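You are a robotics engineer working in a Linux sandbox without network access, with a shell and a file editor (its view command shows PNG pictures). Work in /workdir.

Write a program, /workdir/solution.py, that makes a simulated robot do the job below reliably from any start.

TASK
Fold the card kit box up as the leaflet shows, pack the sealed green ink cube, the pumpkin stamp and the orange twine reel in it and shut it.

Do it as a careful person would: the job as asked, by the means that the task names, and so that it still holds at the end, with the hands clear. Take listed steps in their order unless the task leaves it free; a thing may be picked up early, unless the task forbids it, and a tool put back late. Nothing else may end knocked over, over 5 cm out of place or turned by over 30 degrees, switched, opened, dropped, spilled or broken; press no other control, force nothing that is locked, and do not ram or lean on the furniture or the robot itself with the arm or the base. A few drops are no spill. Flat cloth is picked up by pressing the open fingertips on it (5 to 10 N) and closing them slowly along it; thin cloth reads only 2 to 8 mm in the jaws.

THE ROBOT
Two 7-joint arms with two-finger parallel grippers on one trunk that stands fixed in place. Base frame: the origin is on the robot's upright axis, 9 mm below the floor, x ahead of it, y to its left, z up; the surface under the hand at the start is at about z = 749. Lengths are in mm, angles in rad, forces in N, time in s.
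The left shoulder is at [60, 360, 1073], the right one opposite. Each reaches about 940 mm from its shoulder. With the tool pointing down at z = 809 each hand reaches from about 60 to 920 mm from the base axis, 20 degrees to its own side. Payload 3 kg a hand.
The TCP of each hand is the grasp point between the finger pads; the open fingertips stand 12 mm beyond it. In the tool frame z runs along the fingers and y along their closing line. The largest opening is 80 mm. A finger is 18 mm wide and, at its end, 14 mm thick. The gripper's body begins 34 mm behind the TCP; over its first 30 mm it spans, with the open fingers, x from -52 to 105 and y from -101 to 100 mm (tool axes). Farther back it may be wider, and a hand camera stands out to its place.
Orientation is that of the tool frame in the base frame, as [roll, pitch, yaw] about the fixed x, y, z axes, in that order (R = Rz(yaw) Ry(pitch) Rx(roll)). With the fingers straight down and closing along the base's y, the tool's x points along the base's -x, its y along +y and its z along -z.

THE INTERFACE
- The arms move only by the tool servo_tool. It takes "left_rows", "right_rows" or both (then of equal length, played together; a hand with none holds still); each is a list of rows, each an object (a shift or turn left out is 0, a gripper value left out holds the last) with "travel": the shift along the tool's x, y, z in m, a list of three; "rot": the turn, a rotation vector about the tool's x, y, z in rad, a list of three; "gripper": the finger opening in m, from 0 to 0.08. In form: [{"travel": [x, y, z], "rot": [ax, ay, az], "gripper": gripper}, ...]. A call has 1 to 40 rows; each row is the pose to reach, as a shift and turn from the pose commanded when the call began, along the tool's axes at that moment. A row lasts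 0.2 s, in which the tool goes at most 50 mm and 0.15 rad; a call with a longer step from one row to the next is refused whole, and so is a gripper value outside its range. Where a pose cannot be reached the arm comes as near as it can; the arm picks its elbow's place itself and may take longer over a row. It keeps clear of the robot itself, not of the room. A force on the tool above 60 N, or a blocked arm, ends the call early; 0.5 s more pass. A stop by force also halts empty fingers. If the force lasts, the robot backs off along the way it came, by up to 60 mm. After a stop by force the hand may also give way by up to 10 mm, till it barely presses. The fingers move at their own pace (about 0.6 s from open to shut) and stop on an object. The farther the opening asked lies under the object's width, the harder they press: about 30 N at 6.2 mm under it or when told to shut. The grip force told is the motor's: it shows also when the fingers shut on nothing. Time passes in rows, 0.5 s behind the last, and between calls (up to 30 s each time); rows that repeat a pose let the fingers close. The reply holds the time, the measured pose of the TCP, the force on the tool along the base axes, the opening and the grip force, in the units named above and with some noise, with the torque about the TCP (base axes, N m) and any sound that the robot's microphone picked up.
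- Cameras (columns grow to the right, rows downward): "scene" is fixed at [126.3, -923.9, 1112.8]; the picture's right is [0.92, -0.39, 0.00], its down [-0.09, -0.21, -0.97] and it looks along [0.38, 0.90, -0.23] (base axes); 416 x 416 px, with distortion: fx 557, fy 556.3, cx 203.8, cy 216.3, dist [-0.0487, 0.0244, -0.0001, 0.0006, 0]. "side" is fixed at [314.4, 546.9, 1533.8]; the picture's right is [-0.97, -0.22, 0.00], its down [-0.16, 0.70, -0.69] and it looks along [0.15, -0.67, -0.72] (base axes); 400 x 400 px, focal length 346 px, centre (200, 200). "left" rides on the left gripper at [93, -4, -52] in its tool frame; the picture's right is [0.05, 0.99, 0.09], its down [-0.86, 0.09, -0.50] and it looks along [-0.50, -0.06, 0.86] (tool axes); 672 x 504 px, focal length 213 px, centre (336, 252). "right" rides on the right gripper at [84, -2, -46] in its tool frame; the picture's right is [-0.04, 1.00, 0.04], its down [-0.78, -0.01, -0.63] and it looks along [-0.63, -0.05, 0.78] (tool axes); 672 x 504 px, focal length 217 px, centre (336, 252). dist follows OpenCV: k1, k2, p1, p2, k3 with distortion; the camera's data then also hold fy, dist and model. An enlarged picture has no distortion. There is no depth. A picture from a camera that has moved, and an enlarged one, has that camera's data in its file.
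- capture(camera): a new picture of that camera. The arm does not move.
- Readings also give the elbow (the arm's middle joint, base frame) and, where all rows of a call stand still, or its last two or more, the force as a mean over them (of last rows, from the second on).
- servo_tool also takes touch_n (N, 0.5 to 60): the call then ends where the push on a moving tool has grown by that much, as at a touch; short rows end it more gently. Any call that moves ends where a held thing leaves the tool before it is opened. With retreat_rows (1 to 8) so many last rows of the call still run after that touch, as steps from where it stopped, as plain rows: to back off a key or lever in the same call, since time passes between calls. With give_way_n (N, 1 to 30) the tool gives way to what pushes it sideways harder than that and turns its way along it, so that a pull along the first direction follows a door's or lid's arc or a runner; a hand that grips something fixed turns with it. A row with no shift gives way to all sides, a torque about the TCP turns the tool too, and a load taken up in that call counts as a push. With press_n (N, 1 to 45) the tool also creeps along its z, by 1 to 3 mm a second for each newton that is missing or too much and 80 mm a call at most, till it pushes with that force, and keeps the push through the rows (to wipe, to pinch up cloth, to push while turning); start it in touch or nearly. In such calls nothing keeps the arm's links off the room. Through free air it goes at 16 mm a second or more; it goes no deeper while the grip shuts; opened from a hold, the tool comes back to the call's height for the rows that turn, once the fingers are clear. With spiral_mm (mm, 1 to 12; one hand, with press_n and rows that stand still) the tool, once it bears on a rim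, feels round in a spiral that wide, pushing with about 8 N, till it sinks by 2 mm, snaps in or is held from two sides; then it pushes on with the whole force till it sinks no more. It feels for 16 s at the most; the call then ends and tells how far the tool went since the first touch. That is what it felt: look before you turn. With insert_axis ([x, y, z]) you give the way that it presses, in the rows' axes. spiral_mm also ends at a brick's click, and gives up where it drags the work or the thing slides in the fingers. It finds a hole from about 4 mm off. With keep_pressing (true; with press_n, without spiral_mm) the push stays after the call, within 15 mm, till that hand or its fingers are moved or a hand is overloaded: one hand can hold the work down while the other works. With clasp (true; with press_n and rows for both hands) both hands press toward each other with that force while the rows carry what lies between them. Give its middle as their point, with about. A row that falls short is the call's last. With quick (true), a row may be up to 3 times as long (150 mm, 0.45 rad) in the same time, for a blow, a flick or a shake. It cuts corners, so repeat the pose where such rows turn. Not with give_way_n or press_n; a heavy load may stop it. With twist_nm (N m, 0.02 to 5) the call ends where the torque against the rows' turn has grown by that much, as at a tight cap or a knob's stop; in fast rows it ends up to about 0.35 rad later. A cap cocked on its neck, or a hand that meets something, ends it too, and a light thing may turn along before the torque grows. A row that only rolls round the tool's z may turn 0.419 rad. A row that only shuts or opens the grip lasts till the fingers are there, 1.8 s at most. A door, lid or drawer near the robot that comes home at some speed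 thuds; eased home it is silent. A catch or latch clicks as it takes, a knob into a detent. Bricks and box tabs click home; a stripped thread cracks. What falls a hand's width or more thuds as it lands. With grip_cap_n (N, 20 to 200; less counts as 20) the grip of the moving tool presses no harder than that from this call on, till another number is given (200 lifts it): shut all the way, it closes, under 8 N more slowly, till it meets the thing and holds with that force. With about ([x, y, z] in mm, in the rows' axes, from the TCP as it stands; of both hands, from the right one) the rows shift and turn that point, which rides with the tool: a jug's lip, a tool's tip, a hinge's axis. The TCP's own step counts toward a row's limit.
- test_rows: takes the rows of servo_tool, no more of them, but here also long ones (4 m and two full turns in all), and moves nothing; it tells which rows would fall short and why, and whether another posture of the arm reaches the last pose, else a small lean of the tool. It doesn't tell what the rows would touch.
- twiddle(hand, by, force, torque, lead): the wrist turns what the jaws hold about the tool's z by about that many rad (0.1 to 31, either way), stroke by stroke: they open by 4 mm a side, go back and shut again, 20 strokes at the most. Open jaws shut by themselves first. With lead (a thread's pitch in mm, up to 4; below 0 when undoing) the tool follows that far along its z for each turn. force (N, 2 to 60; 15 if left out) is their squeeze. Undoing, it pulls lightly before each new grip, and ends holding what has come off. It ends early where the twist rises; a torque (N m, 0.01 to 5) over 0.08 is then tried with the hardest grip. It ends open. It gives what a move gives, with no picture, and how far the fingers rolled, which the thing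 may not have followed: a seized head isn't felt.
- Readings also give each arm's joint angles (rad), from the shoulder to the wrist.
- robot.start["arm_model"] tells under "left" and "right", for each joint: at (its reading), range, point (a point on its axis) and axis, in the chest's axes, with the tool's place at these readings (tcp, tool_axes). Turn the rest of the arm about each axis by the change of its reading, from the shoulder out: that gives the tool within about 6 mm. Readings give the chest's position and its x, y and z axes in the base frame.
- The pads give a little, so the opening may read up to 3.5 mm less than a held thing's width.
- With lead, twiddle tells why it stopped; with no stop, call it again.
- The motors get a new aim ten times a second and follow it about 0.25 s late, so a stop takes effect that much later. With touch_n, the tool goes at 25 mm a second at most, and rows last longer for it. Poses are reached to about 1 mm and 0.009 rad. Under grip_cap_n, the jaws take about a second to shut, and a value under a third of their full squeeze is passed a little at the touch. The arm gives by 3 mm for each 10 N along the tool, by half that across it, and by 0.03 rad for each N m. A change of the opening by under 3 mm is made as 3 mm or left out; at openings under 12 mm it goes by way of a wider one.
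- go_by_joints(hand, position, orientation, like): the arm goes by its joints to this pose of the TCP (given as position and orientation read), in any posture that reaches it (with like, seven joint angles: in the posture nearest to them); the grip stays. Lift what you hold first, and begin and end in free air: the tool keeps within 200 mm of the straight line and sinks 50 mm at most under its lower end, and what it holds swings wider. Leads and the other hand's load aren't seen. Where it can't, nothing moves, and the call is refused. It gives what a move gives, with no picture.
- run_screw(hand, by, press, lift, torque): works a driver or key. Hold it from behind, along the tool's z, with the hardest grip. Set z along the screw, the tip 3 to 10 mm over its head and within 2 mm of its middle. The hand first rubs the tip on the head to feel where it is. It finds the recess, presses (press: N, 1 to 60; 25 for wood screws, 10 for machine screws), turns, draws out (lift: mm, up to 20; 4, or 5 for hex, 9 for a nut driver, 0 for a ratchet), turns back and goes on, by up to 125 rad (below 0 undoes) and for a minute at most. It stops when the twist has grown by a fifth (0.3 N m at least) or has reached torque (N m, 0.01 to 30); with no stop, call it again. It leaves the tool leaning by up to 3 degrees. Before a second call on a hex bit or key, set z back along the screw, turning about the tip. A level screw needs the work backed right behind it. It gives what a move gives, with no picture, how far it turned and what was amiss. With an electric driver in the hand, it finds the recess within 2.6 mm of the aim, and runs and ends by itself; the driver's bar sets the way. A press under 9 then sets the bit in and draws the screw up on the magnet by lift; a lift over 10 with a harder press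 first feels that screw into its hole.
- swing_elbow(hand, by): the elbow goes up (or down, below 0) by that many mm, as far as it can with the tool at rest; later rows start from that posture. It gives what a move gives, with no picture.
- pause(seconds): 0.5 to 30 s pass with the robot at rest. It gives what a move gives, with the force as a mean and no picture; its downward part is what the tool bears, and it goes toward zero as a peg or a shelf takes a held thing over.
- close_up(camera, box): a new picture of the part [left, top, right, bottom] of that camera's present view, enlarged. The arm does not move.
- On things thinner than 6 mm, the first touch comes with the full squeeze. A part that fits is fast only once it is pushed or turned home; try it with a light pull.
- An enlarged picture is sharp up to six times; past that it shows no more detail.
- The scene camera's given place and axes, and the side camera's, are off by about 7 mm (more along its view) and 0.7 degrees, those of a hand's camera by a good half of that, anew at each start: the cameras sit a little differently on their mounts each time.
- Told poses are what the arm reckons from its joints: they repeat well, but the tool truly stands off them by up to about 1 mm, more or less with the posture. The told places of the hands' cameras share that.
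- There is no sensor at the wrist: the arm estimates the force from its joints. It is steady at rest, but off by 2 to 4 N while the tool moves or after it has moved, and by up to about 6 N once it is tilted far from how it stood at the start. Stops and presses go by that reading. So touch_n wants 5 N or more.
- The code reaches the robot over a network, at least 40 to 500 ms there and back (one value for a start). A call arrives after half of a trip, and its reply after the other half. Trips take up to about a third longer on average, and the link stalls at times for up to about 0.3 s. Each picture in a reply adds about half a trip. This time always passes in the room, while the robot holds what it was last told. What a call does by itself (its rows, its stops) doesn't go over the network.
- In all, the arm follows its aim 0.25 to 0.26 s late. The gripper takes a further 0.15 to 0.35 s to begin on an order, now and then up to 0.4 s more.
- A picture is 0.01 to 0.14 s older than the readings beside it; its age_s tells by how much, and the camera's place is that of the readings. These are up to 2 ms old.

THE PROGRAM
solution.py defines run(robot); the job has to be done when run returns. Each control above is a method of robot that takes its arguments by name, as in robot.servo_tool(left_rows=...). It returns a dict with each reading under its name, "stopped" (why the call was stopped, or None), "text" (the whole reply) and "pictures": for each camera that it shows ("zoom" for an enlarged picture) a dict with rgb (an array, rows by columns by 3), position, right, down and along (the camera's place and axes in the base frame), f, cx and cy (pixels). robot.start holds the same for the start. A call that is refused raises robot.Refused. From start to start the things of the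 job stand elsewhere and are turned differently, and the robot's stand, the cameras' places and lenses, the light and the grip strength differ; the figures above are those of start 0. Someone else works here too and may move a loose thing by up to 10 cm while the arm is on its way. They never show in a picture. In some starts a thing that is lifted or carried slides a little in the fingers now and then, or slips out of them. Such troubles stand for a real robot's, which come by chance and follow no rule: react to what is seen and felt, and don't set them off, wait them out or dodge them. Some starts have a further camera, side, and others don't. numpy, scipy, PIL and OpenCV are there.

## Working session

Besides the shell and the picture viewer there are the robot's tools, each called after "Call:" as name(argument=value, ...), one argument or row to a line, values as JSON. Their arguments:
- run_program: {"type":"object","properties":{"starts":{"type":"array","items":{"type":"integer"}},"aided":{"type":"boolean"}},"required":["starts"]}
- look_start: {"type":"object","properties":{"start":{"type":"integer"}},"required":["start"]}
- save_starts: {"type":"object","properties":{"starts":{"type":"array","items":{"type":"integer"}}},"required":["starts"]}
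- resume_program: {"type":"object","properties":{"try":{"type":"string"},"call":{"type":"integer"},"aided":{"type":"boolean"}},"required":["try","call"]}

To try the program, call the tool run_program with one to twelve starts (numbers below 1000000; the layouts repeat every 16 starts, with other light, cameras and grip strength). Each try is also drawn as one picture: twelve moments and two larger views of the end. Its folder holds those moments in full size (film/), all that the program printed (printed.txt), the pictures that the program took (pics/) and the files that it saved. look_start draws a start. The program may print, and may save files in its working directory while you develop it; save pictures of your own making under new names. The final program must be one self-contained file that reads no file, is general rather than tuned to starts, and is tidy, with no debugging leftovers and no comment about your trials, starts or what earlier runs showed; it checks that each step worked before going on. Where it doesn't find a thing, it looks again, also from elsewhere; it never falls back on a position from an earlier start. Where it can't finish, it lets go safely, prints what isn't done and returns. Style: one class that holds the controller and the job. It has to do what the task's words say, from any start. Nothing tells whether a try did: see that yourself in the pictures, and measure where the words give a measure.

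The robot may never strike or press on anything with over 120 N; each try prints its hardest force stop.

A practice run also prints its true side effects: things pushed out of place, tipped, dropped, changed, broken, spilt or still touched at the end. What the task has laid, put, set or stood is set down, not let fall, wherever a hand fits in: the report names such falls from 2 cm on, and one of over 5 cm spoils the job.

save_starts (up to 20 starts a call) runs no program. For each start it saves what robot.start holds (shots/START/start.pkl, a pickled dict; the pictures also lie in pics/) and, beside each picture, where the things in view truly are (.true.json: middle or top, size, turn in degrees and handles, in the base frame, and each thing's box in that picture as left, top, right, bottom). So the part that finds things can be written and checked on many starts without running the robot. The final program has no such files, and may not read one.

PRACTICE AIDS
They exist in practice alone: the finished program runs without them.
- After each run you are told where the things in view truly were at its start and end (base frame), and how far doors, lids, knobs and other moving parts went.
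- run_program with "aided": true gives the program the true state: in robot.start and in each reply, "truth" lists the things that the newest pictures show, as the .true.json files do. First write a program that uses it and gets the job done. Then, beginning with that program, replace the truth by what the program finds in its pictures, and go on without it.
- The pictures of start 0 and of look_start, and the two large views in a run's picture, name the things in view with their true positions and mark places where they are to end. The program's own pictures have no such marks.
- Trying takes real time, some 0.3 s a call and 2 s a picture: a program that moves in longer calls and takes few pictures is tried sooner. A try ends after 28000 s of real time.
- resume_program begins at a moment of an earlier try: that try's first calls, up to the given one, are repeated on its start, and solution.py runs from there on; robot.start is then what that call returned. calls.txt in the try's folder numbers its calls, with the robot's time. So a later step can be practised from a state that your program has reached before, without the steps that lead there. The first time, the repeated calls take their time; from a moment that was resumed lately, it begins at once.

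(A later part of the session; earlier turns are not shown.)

Call:
resume_program(
  try="045_start1",
  call=149,
  aided=true,
)

```text
start 1: the program ran to its end; ended at 423 s after 103 calls; force stops 0; side effects: kit box lid is still touched; picture: runs/058_start1/film.png
truly, at the start (base frame, mm): card kit box middle [438.0, 200.0, 737.0], turned 0.0 degrees; sealed green ink cube middle [403.0, -104.0, 750.0], turned -125.0 degrees; card kit box inside top [438.0, 202.0, 738.0], turned 0.0 degrees; pumpkin stamp middle [492.0, -105.0, 751.0], turned 155.0 degrees; orange twine reel middle [568.0, -84.0, 752.0], turned -177.0 degrees; card kit box right side middle [535.0, 199.0, 737.0], turned to 0.0 degrees (shut 90.0, open 0.0); card kit box right back ear middle [535.0, 286.0, 737.0], turned to 0.0 degrees (shut 90.0, open 0.0); card kit box right front ear middle [535.0, 111.0, 737.0], turned to -0.0 degrees (shut 90.0, open 0.0); kit box leaflet middle [839.0, 225.0, 868.0], turned -72.0 degrees; kit goods tray middle [489.0, -88.0, 741.0], turned -98.0 degrees; card kit box back wall middle [438.0, 287.0, 737.0], turned to -0.0 degrees (shut 90.0, open 0.0); card kit box front wall middle [438.0, 113.0, 737.0], turned to -0.0 degrees (shut 90.0, open 0.0); card kit box right lid wing middle [526.0, 371.0, 737.0], turned to 0.0 degrees (shut 90.0, open 0.0); card kit box wall top middle [438.0, 89.0, 737.0], turned to -0.0 degrees (shut 90.0, open 0.0); card kit box inner wall middle [437.0, 65.0, 737.0], turned to 0.0 degrees (shut 90.0, open 0.0); card kit box lid middle [439.0, 369.0, 737.0], turned to -0.0 degrees (shut 90.0, open 0.0)
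truly, at the end (base frame, mm): card kit box middle [475.0, 14.0, 743.0], turned -34.0 degrees; sealed green ink cube middle [397.0, -111.0, 750.0], turned -131.0 degrees; card kit box inside top [476.0, 16.0, 745.0], turned -34.0 degrees; pumpkin stamp middle [486.0, -122.0, 751.0], turned 149.0 degrees; orange twine reel middle [563.0, -108.0, 752.0], turned 178.0 degrees; card kit box lid middle [527.0, 96.0, 824.0], turned to 56.6 degrees (shut 90.0, open 0.0); card kit box left front ear middle [398.0, -8.0, 768.0], turned to 89.5 degrees (shut 90.0, open 0.0); card kit box left side middle [411.0, 59.0, 762.0], turned to 88.4 degrees (shut 90.0, open 0.0); card kit box right lid wing middle [590.0, 42.0, 829.0], turned to 44.2 degrees (shut 90.0, open 0.0); card kit box wall top middle [441.0, -35.0, 789.0], turned to 80.6 degrees (shut 90.0, open 0.0); card kit box inner wall middle [442.0, -34.0, 769.0], turned to 98.3 degrees (shut 90.0, open 0.0); card kit box front wall middle [438.0, -39.0, 769.0], turned to 89.3 degrees (shut 90.0, open 0.0); card kit box back wall middle [521.0, 84.0, 751.0], turned to 39.9 degrees (shut 90.0, open 0.0); card kit box lid flap middle [516.0, 82.0, 884.0], turned to 91.7 degrees (shut 90.0, open 0.0); card kit box right back ear middle [556.0, 40.0, 761.0], turned to 87.1 degrees (shut 90.0, open 0.0); card kit box left lid wing middle [452.0, 135.0, 824.0], turned to 37.2 degrees (shut 90.0, open 0.0)
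truly, parts that move: card kit box right side turns from 90 (shut) to 0 (open) degrees: 0 at the start, 0 to 110 on the way, 88.5 at the end; card kit box right back ear turns from 90 (shut) to 0 (open) degrees: 0 at the start, 0 to 163 on the way, 87.1 at the end; card kit box right front ear turns from 90 (shut) to 0 (open) degrees: -0 at the start, -0 to 108.8 on the way, 89.5 at the end; card kit box back wall turns from 90 (shut) to 0 (open) degrees: -0 at the start, -0.2 to 90.9 on the way, 39.9 at the end; card kit box front wall turns from 90 (shut) to 0 (open) degrees: -0 at the start, -0 to 90.8 on the way, 89.3 at the end; card kit box right lid wing turns from 90 (shut) to 0 (open) degrees: 0 at the start, 0 to 89.1 on the way, 44.2 at the end; card kit box wall top turns from 90 (shut) to 0 (open) degrees: -0 at the start, -0 to 98 on the way, 80.6 at the end; card kit box inner wall turns from 90 (shut) to 0 (open) degrees: 0 at the start, -8.5 to 108.4 on the way, 98.3 at the end
90 Rbe=94? Lbe=94? fw=90 wt=81 iw=98 bw=45 lid=18 fl=92 box[530, 143, 737],2,0
227 look: | Lfe=90 fw=90 box[531, 143, 737],2,0
230 press: r[ 0.5 -75.7 53.6] e[2. 0.7 7.2] F[1.4 0.7 13.6] g69.8 w-1.1 | Rfe=90 Lfe=90 fw=89 bw=45 box[531, 143, 738],2,1
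231 press: r[ 0.5 -75.2 53.5] e[2.1 1.3 9.5] F[0.9 1.1 18. ] g69.8 w-1.1 | box[531, 143, 737],2,0
232 shut: l[76.5 53.6 121.2] e[0.5 0.3 -0.6] F[1.1 1.5 -0.7] g55.8 w-0.6 | Rbe=89 fw=89 lid=26 box[531, 143, 738],2,1
233 shut: l[78.1 9.3 110.8] e[0.3 1. -0.2] F[0.2 1.5 -0.3] g55.8 w-0.5 | Rfe=91 Lfe=91 Rbe=90 fw=90 lid=42 box[531, 143, 741],2,3
235 R round: r[-111.7 -55.3 108.2] e[-0.3 -0.3 0.3] F[-1.6 -1.2 -0.2] g80.0 w-1.1 | Rfe=90 Lfe=90 Rbe=90 fw=89? bw=91 lid=35 box[529, 128, 737],-2,0
237 look: | lid=34
238 clamp: l[60.1 8. 111.4] e[0.4 -0.3 0.4] F[-0.2 -1.1 0. ] g55.8 w-0.6 r[-95.7 -55.8 108.2] e[-0.3 -0.7 0.3] F[-1.8 0.3 -0.7] g80.0 w-1.1 | Rbe=88 Lbe=90 bw=57 lid=20 Lw=42 fl=92 box[519, 40, 737],-13,0
239 clamp: l[43.2 8.3 111.6] e[-0.5 0. 0.6] F[0.6 2.2 -0.3] g55.8 w-0.6 r[-79.9 -55.3 108.3] e[0.5 -0.3 0.4] F[-2.3 -1.1 0.2] g80.0 w-1.1 | Rbe=87 bw=56 lid=21 Lw=39 box[511, 36, 737],-18,0
240 down: l[43.4 -0.4 100. ] e[-0.3 0.3 0.7] F[-0.8 1.3 0.5] g55.8 w-0.6 r[-80.6 -61. 95.8] e[-0.2 0.6 2.3] F[-1.2 1.2 5.9] g80.0 w-1.1 | Rbe=87 bw=39 lid=51 Lw=40 box[502, 31, 742],-24,3
241 down: l[43.7 -6.4 86.2] e[-0. 0. 0.4] F[0. 0.7 2.3] g55.8 w-0.6 r[-80.4 -64.2 79.9] e[0. 0.2 2. ] F[-2.3 0.7 4.5] g80.0 w-1.1 | bw=35 lid=78 Lw=44 box[496, 32, 764],-29,22
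242 down: l[43.8 -8. 76.2] e[0.1 0.1 0.7] F[-0.4 0.2 1.5] g55.8 w-0.7 r[-80.6 -62.3 69.9] e[-0.2 1.6 3.5] F[-3.1 -0.4 7.3] g80.0 w-1.2 | Rbe=87 bw=20 lid=91 Lw=44 box[491, 30, 763],-31,21
243 down: l[44.1 -10.6 71.8] e[0.3 0. 3.9] F[0.9 0.2 7.5] g55.8 w-0.7 r[-80.2 -62.5 67.2] e[0.2 2.3 9.1] F[-3.1 -3.6 19.1] g80.0 w-1.2 rot3 | bw=20 lid=93 Lw=36 box[492, 29, 760],-31,20
244 open: l[55.4 -10.4 68.6] e[-0.4 0.2 0.7] F[-0.1 -0.9 1. ] g55.8 w-0.7 r[-106.9 -64.4 59.7] e[-0.5 0.4 1.6] F[-1.5 -0.9 3.7] g80.0 w-1.2 | fw=89 bw=12 lid=101 Lw=36 box[481, 28, 766],-35,17
246 home: l[59.9 -15.7 44.6] e[0.2 0.5 0.5] F[0.6 0.9 2. ] g55.8 w-0.8 | bw=40 lid=59 Lw=37 box[477, 16, 743],-35,4
248 look: | lid=59 box[476, 16, 743],-35,4
249 L off: l[59.3 -15.8 52.2] e[-0.4 0.4 0.1] F[0.1 0.5 -0.8] g55.8 w-0.8 | Lbe=90 lid=58 box[476, 15, 743],-34,4
250 L off: l[59.9 -16.1 82.6] e[0.1 0.1 0.5] F[1.5 1.1 -2. ] g55.8 w-0.7 | Ls=88 bw=40 lid=57 Rw=44 box[475, 14, 743],-34,4
252 look: |
```

```bash
cd /workdir && cat > tmp/p <<'E'
#!/bin/sh
# compact print: tmp/p RUN [grep]
grep -E "${2:-.}" /workdir/runs/$(printf %03d $1)_*/printed.txt | sed -E 's/ w-?[0-9.]+//g; s/ e\[[^]]*\]//g; s/ [A-Za-z]+=[-0-9]+\?//g; s/([0-9])\.[0-9]?/\1/g'
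E
chmod +x tmp/p; tmp/p 58 | head -52
```

```text
151 ear: l[50 35 36] F[-0 1 -0] g0 | Rs=88 Ls=88 Rfe=91 Lfe=91 Rbe=163 Lbe=90 fw=91 wt=80 iw=99 box[529, 208, 737],2,0
152 rel: l[29 96 92] F[0 -0 -0] g0 | Rfe=91 Rbe=88
155 pulled: r[ 0 -107 26] F[-1 0 -0] g80 | Rfe=90 Lfe=90 Rbe=87 Lbe=90 fw=89 wt=80 iw=99 box[531, 148, 737],2,0
158 look: | 
161 press: r[ 0 -74 54 ] F[1 0 25] g69 | bw=-0
162 press: r[ 0 -74 53] F[0 0 35] g69 rot1 | 
163 place: l[-0 237 104] F[-0 0 0] g0 | lid=0 box[531, 147, 737],2,0
166 hover 1: l[ 0 232 16] F[-0 0 -1] g74 | 
167 pre: l[ 0 226 16] F[0 5 -0] g74 | 
168 pre: l[ 0 225 16] F[0 16 -1] g76 | lid=0
169 p1: l[ 0 213 26] F[-0 14 7] g76 | Rfe=91 Lfe=91 fw=91 wt=80 iw=99 lid=0 fl=38 box[531, 145, 737],2,0
170 rest: l[-0 229 17 ] F[2 -0 0] g74 | Rfe=91 fl=15
171 p2: l[ 0 191 27 ] F[0 2 4] g74 | fw=91 bw=-0 Rw=0 Lw=0 fl=91
172 narrow: l[ 0 225 34] F[1 1 1] g10 | fl=89
173 pinch: l[ 0 227 33] F[2 0 3] g2 | fl=90
174 raise: l[-0 205 114] F[1 1 -0] g2 | lid=14 fl=57
175 raise: l[ 0 145 175] F[1 0 -0] g2 | lid=12 fl=28
176 raise: l[ 0 42 196 ] F[1 2 -0] g2 | lid=9 fl=-9 box[531, 146, 737],2,0
178 look: | fl=-9
179 lower: l[-0 228 33] F[-1 2 0] g2 | lid=-1 fl=90 box[531, 145, 737],2,0
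180 open: l[ 0 228 33] F[-0 -0 -0] g39 | fl=51
181 rel: l[ 0 286 124] F[0 -0 0 ] g49 | Rbe=88 fw=91 lid=-2 fl=37 box[531, 146, 737],2,0
182 place: l[ 0 282 101] F[-0 0 -0] g49 | fw=91
186 press: r[-0 134 17] F[-1 -2 23] g60 | Rbe=87 bw=9 lid=0 fl=36 box[531, 146, 748],2,9
187 press: r[-0 134 17] F[-0 0 34] g60 | lid=0 Lw=0
189 over: l[ 0 221 16] F[-0 3 10] g49 | Rw=0 fl=170
190 rel: l[-0 271 80] F[-0 0 -0] g49 | fl=92
193 hover 1: l[72 204 16 ] F[2 -1 1] g73 | fl=92
194 pre: l[66 204 16] F[12 -0 0] g74 | Rw=1
195 pre: l[65 205 17] F[15 -0 -0] g75 | Rw=3
196 pre: l[64 205 17] F[17 -0 -0] g75 | Rw=4 box[531, 146, 748],3,10
197 p1: l[57 206 36] F[15 -0 4] g75 rot1 | bw=10 Rw=39
198 rest: l[69 204 17] F[-0 0 0] g73 | Rw=15
199 p2: l[34 207 37] F[6 -2 1] g74 | Rw=89
200 rel: l[65 207 84] F[0 0 1] g73 | Rw=44
203 hover 1: l[-73 204 16] F[-1 -0 -0] g73 | Rbe=87
204 pre: l[-68 204 16] F[-16 1 3] g75 | Lw=0 box[531, 145, 748],2,10
205 p1: l[-62 204 32 ] F[-18 2 3] g75 rot1 | Lw=30
206 rest: l[-74 204 17] F[0 -0 1 ] g73 | Lw=10
207 p2: l[-38 206 35] F[-6 -1 2] g74 | Lw=86
208 rel: l[-65 207 84] F[-0 0 -1] g73 | Lw=43
212 look: | bw=10 lid=0 box[531, 144, 737],2,0
215 press: r[ 0 -75 53] F[1 0 25] g69 | fw=89 box[531, 144, 738],2,1
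216 press: r[ 0 -75 53] F[-1 -1 34] g69 rot1 | fw=89 box[531, 144, 737],2,0
218 raise: l[ 0 229 62] F[0 -0 -1 ] g69 | 
219 raise: l[-0 201 88] F[-1 5 2] g69 | Rfe=90 Lfe=90 fw=90 wt=80 iw=98 lid=2 box[531, 143, 737],2,0
220 raise: l[-0 140 104] F[2 1 0] g69 | Lfe=90 bw=57 lid=4
221 raise: l[-0 97 97] F[-0 3 4] g69 | Rfe=90 Lfe=90 Rbe=88 fw=89 wt=80 iw=98 bw=75 lid=10 fl=93
222 raise: l[0 72 84] F[-0 3 -0] g69 | Rfe=90 Lfe=90 Rbe=90 Lbe=90 fw=90 bw=91 lid=12 fl=93
223 raise: l[0 56 77] F[2 7 1] g69 | Rfe=91 Lfe=91 Rbe=93 Lbe=93 fw=90 bw=91 lid=39 fl=92 box[531, 143, 739],2,2
225 rel: l[-0 162 77] F[1 -0 -0] g69 | Rfe=90 Lfe=90 fw=90 wt=81 iw=98 bw=45 lid=18 fl=92 box[530, 143, 737],2,0
227 look: | Lfe=90 fw=90 box[531, 143, 737],2,0
```

```bash
cd /workdir && cat dev/lib.py
```

```text
import numpy as np, json, cv2
from scipy.spatial.transform import Rotation as Rot
A=lambda *a: np.array(a,float)
def rx(d): return Rot.from_euler('x',d,degrees=True).as_matrix()
def ry(d): return Rot.from_euler('y',d,degrees=True).as_matrix()
def rz(d): return Rot.from_euler('z',d,degrees=True).as_matrix()
DOWN=np.diag([1.,-1,-1])   # camera toward +x
np.set_printoptions(precision=1,suppress=True,linewidth=200)
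SH={'right side':'Rs','left side':'Ls','right front ear':'Rfe','left front ear':'Lfe','right back ear':'Rbe','left back ear':'Lbe','front wall':'fw','wall top':'wt','inner wall':'iw','back wall':'bw','lid':'lid','right lid wing':'Rw','left lid wing':'Lw','lid flap':'fl'}
ARM={'left': {'at': [0.18169, -0.01431, 0.1028, 2.11988, 0.00262, 1.0362, 0.28344], 'range': [[-2.86234, 2.86234], [-1.72788, 1.72788], [-2.86234, 2.86234], [0.10472, 3.03687], [-2.86234, 2.86234], [-0.57596, 3.12414], [-3.64774, 2.07694]], 'point': [[60.0, 360.0, 0.0], [60.0, 360.0, 0.0], [55.6, 360.8, 316.0], [134.7, 337.7, 317.1], [492.2, 233.3, 192.4], [492.2, 233.3, 192.4], [576.7, 208.7, 85.3]], 'axis': [[0.0, 0.0, -1.0], [0.1807, 0.9835, 0.0], [0.014, -0.0026, -0.9999], [0.2806, 0.9598, 0.0015], [-0.8259, 0.2407, 0.5098], [0.2793, 0.9602, -0.0009], [0.0006, 0.0007, 1.0]], 'slides': [False, False, False, False, False, False, False], 'tcp': [576.6, 208.6, -14.7], 'tool_axes': [[-1.0, -0.0003, 0.0006], [-0.0003, 1.0, -0.0007], [-0.0006, -0.0007, -1.0]]}, 'right': {'at': [0.09756, 0.12235, 0.08046, 2.06315, -0.01222, 0.95627, 0.18378], 'range': [[-2.86234, 2.86234], [-1.72788, 1.72788], [-2.86234, 2.86234], [0.10472, 3.03687], [-2.86234, 2.86234], [-0.57596, 3.12414], [-3.64774, 2.07694]], 'point': [[60.0, -360.0, 0.0], [60.0, -360.0, 0.0], [98.4, -356.2, 313.6], [178.9, -341.7, 303.6], [534.4, -276.5, 149.7], [534.4, -276.5, 149.7], [620.9, -260.3, 42.8]], 'axis': [[0.0, 0.0, 1.0], [-0.0974, 0.9952, 0.0], [0.1214, 0.0119, 0.9925], [-0.1764, 0.9843, 0.0098], [0.8034, 0.1497, -0.5763], [-0.1834, 0.983, -0.0002], [0.0003, -0.0001, -1.0]], 'slides': [False, False, False, False, False, False, False], 'tcp': [620.9, -260.4, -57.2], 'tool_axes': [[-1.0, -0.0006, -0.0003], [-0.0006, 1.0, -0.0001], [0.0003, -0.0001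, -1.0]]}}
class Abort(Exception): pass
class Dev:
    def __init__(s,robot):
        s.r=robot; s.st=robot.start; s.cmd={}; s.T={}; s.grip={}; s.n=0
        s.take(robot.start)
        for h in('left','right'): s.sync(h); s.grip[h]=s.st[h+'_finger_gap']
        s.O=np.zeros(3); s.B=np.eye(3); s.states={}; s.mem={}
        if RESUME:
            z=RESUME; s.n=z['n']; s.O=np.array(z['O']); s.B=np.array(z['B']); s.mem=z['mem']
            s.cmd={h:(np.array(p),np.array(R)) for h,(p,R) in z['cmd'].items()}
            s.T={**z['T'],**s.T}
    def keep(s):
        s.states[s.n]=dict(n=s.n,O=s.O.tolist(),B=s.B.tolist(),cmd={h:(p.tolist(),R.tolist()) for h,(p,R) in s.cmd.items()},mem=dict(s.mem),T=dict(s.T),st={k:v for k,v in s.st.items() if k.startswith(('left_','right_'))})
    def take(s,r):
        if 'left_position' in r: s.st=r
        s.fresh=set()
        for t in r.get('truth') or []: s.T[t['name']]=t; s.fresh.add(t['name'])
        return r
    def pose(s,h): return np.array(s.st[h+'_position']),Rot.from_euler('xyz',s.st[h+'_orientation']).as_matrix()
    def sync(s,h): s.cmd[h]=s.pose(h)
    def frame(s,z=None):
        t=s.T['card kit box']; s.O=A(t['centre'][0],t['centre'][1],t['foot_top_z'][0] if z is None else z); s.B=rz(t['yaw'])
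    def loc(s,h,meas=False):
        p,R=s.pose(h) if meas else s.cmd[h]; return s.B.T@(p-s.O),s.B.T@R
    def go(s,left=None,right=None,v=200,w=0.7,hold=0,tag=None,**kw):
        """waypoints (p,R[,grip]) in box frame"""
        W={h:(x if isinstance(x,list) else [x]) for h,x in(('left',left),('right',right)) if x is not None}
        m=max(len(x) for x in W.values()); cur={h:s.cmd[h] for h in W}; path={h:[] for h in W}
        for i in range(m):
            tg={};n=1
            for h,x in W.items():
                q=x[min(i,len(x)-1)]
                p=cur[h][0] if q[0] is None else s.O+s.B@np.array(q[0],float); R=cur[h][1] if q[1] is None else s.B@q[1]
                rv=Rot.from_matrix(cur[h][1].T@R).as_rotvec(); tg[h]=(p,R,rv,q[2] if len(q)>2 else None)
                n=max(n,int(np.ceil(max(np.linalg.norm(p-cur[h][0])/(v*.2),np.linalg.norm(rv)/(w*.2)))))
            for h,(p,R,rv,g) in tg.items():
                for k in range(1,n+1): path[h].append((cur[h][0]+(p-cur[h][0])*k/n,cur[h][1]@Rot.from_rotvec(rv*k/n).as_matrix(),g))
                cur[h]=(p,R)
        for h in W: path[h]+=[path[h][-1]]*hold
        N=len(path[h])
        for a in range(0,N,40):
            rows={}
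            for h in W:
                p0,R0=s.cmd[h]; rows[h+'_rows']=[]
                for p,R,g in path[h][a:a+40]:
                    d=dict(travel=list(R0.T@(p-p0)/1000),rot=list(Rot.from_matrix(R0.T@R).as_rotvec()))
                    if g is not None: d['gripper']=g/1000
                    rows[h+'_rows'].append(d)
                s.cmd[h]=(p,R)
            r=s.take(s.r.servo_tool(**rows,**kw)); s.n+=1; s.keep()
            ex=[l for l in r['text'].split('\n') if not l.startswith(('stops so','t:','left_','right_','chest','left joints','right joints','truth'))]
            if ex: print('  !',ex)
            if 'out of reach' in r['text'] or 'passed its limit' in r['text']:
                s.log('ABORT'); raise Abort()
            if r['stopped']:
                for h in W: s.sync(h)
                break
        if tag is not None: s.log(tag,list(W))
        return r
    def fk(s,h,q):
        m=ARM[h]; R=np.eye(3); t=np.array(s.st['chest position'],float); ax=[]
        for a,c,d in zip(np.array(m['axis']),np.array(m['point']),q-m['at']):
            ax.append((R@a,R@c+t)); Q=Rot.from_rotvec(a*d).as_matrix(); t=t+R@(c-Q@c); R=R@Q
        p=R@m['tcp']+t
        return p,R@np.array(m['tool_axes']).T,np.array([np.r_[np.cross(a,p-c)/300,a] for a,c in ax]).T
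    def ik(s,h,p,R,q5=-.9):
        lo,hi=np.array(ARM[h]['range']).T; best=None
        for q7 in(-.8,-2.6,1.):
            q=A(0,.8,.6,2,q5,.6,q7)
            for _ in range(60):
                p1,R1,J=s.fk(h,q); e=np.r_[(p-p1)/300,Rot.from_matrix(R@R1.T).as_rotvec()]; J[:,4]=0
                if np.linalg.norm(e)<1e-3: return q
                d=J.T@np.linalg.solve(J@J.T+1e-4*np.eye(6),e); q=np.clip(q+d*min(1,.4/abs(d).max()),lo,hi)
    def place(s,h,w,q5=-.9,tag='place'):
        p,R=s.O+s.B@w[0],s.B@w[1]; q=s.ik(h,p,R,q5)
        s.take(s.r.go_by_joints(hand=h,position=list(p),orientation=list(Rot.from_matrix(R).as_euler('xyz')),like=list(q))); s.n+=1
        s.cmd[h]=(p,R); s.keep(); s.log(tag,[h])
    def test(s,h,ws):
        p0,R0=s.cmd[h]
        rows=[dict(travel=list(R0.T@(s.O+s.B@q[0]-p0)/1000),rot=list(Rot.from_matrix(R0.T@s.B@q[1]).as_rotvec())) for q in ws]
        s.n+=1; return s.r.test_rows(**{h+'_rows':rows})
    def log(s,tag,hs=('left','right')):
        s.keep()
        o=f'{s.n} {tag}:'
        for h in hs:
            o+=f" {h[0]}{s.loc(h,1)[0]} e{s.loc(h,1)[0]-s.loc(h)[0]} F{s.B.T@np.array(s.st[h+'_wrist_force'])} g{s.st[h+'_finger_gap']} w{s.st[h+'_joint angles'][4]:.1f}"
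            e=np.degrees(Rot.from_matrix(s.cmd[h][1].T@s.pose(h)[1]).magnitude())
            if e>1: o+=f' rot{e:.0f}'
            if tag=='ABORT' or tag.endswith('*'): o+=f" el{s.st[h+'_elbow']} q{np.round(s.st[h+'_joint angles'],2).tolist()}"
        print(' '.join(o.replace('[ ','[').split()),s.ang())
    def ang(s,full=False):
        o=[]; last=getattr(s,'last',{})
        for k,n in SH.items():
            t=s.T.get('card kit box '+k)
            if t and (full or t['now']!=last.get(n,0)): o.append(f"{n}={t['now']:.0f}"+('' if t['name'] in s.fresh else '?')); last[n]=t['now']
        t=s.T.get('card kit box')
        if t:
            b=(tuple(t['centre']),t['yaw'],t['tilt'])
            if b!=last.get('b'): o.append(f"box{t['centre']},{t['yaw']},{t['tilt']}".replace('.0','')); last['b']=b
        s.last=last
        return '| '+' '.join(o)
    def cap(s,cam):
        s.n+=1; return s.take(s.r.capture(camera=cam))['pictures'][cam]
    def zoom(s,cam,P,X,half):
        d=np.array(X)-P['position']; z=d@P['along']; c=A(P['cx']+P['f']*(d@P['right'])/z,P['cy']+P['f']*(d@P['down'])/z); r=half*P['f']/z
        s.n+=1; return s.take(s.r.close_up(camera=cam,box=[int(max(0,x)) for x in(c[0]-r,c[1]-r,c[0]+r,c[1]+r)]))['pictures']['zoom']
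def ori(az,lean_az=0,lean=0):
    """tool x toward azimuth az; top of the hand leans toward lean_az"""
    return rz(lean_az)@ry(lean)@rz(-lean_az)@rz(az)@DOWN
def at(p,R,off=(0,0,12),g=None):
    return (np.array(p,float)-R@np.array(off,float),R)+(() if g is None else (g,))
cs=lambda a:np.cos(np.radians(a)); sn=lambda a:np.sin(np.radians(a))

def run(robot):
    d=Job(robot)
    try: main(d)
    except Abort: d.look()
    finally: json.dump(d.states,open('states.json','w'))
```

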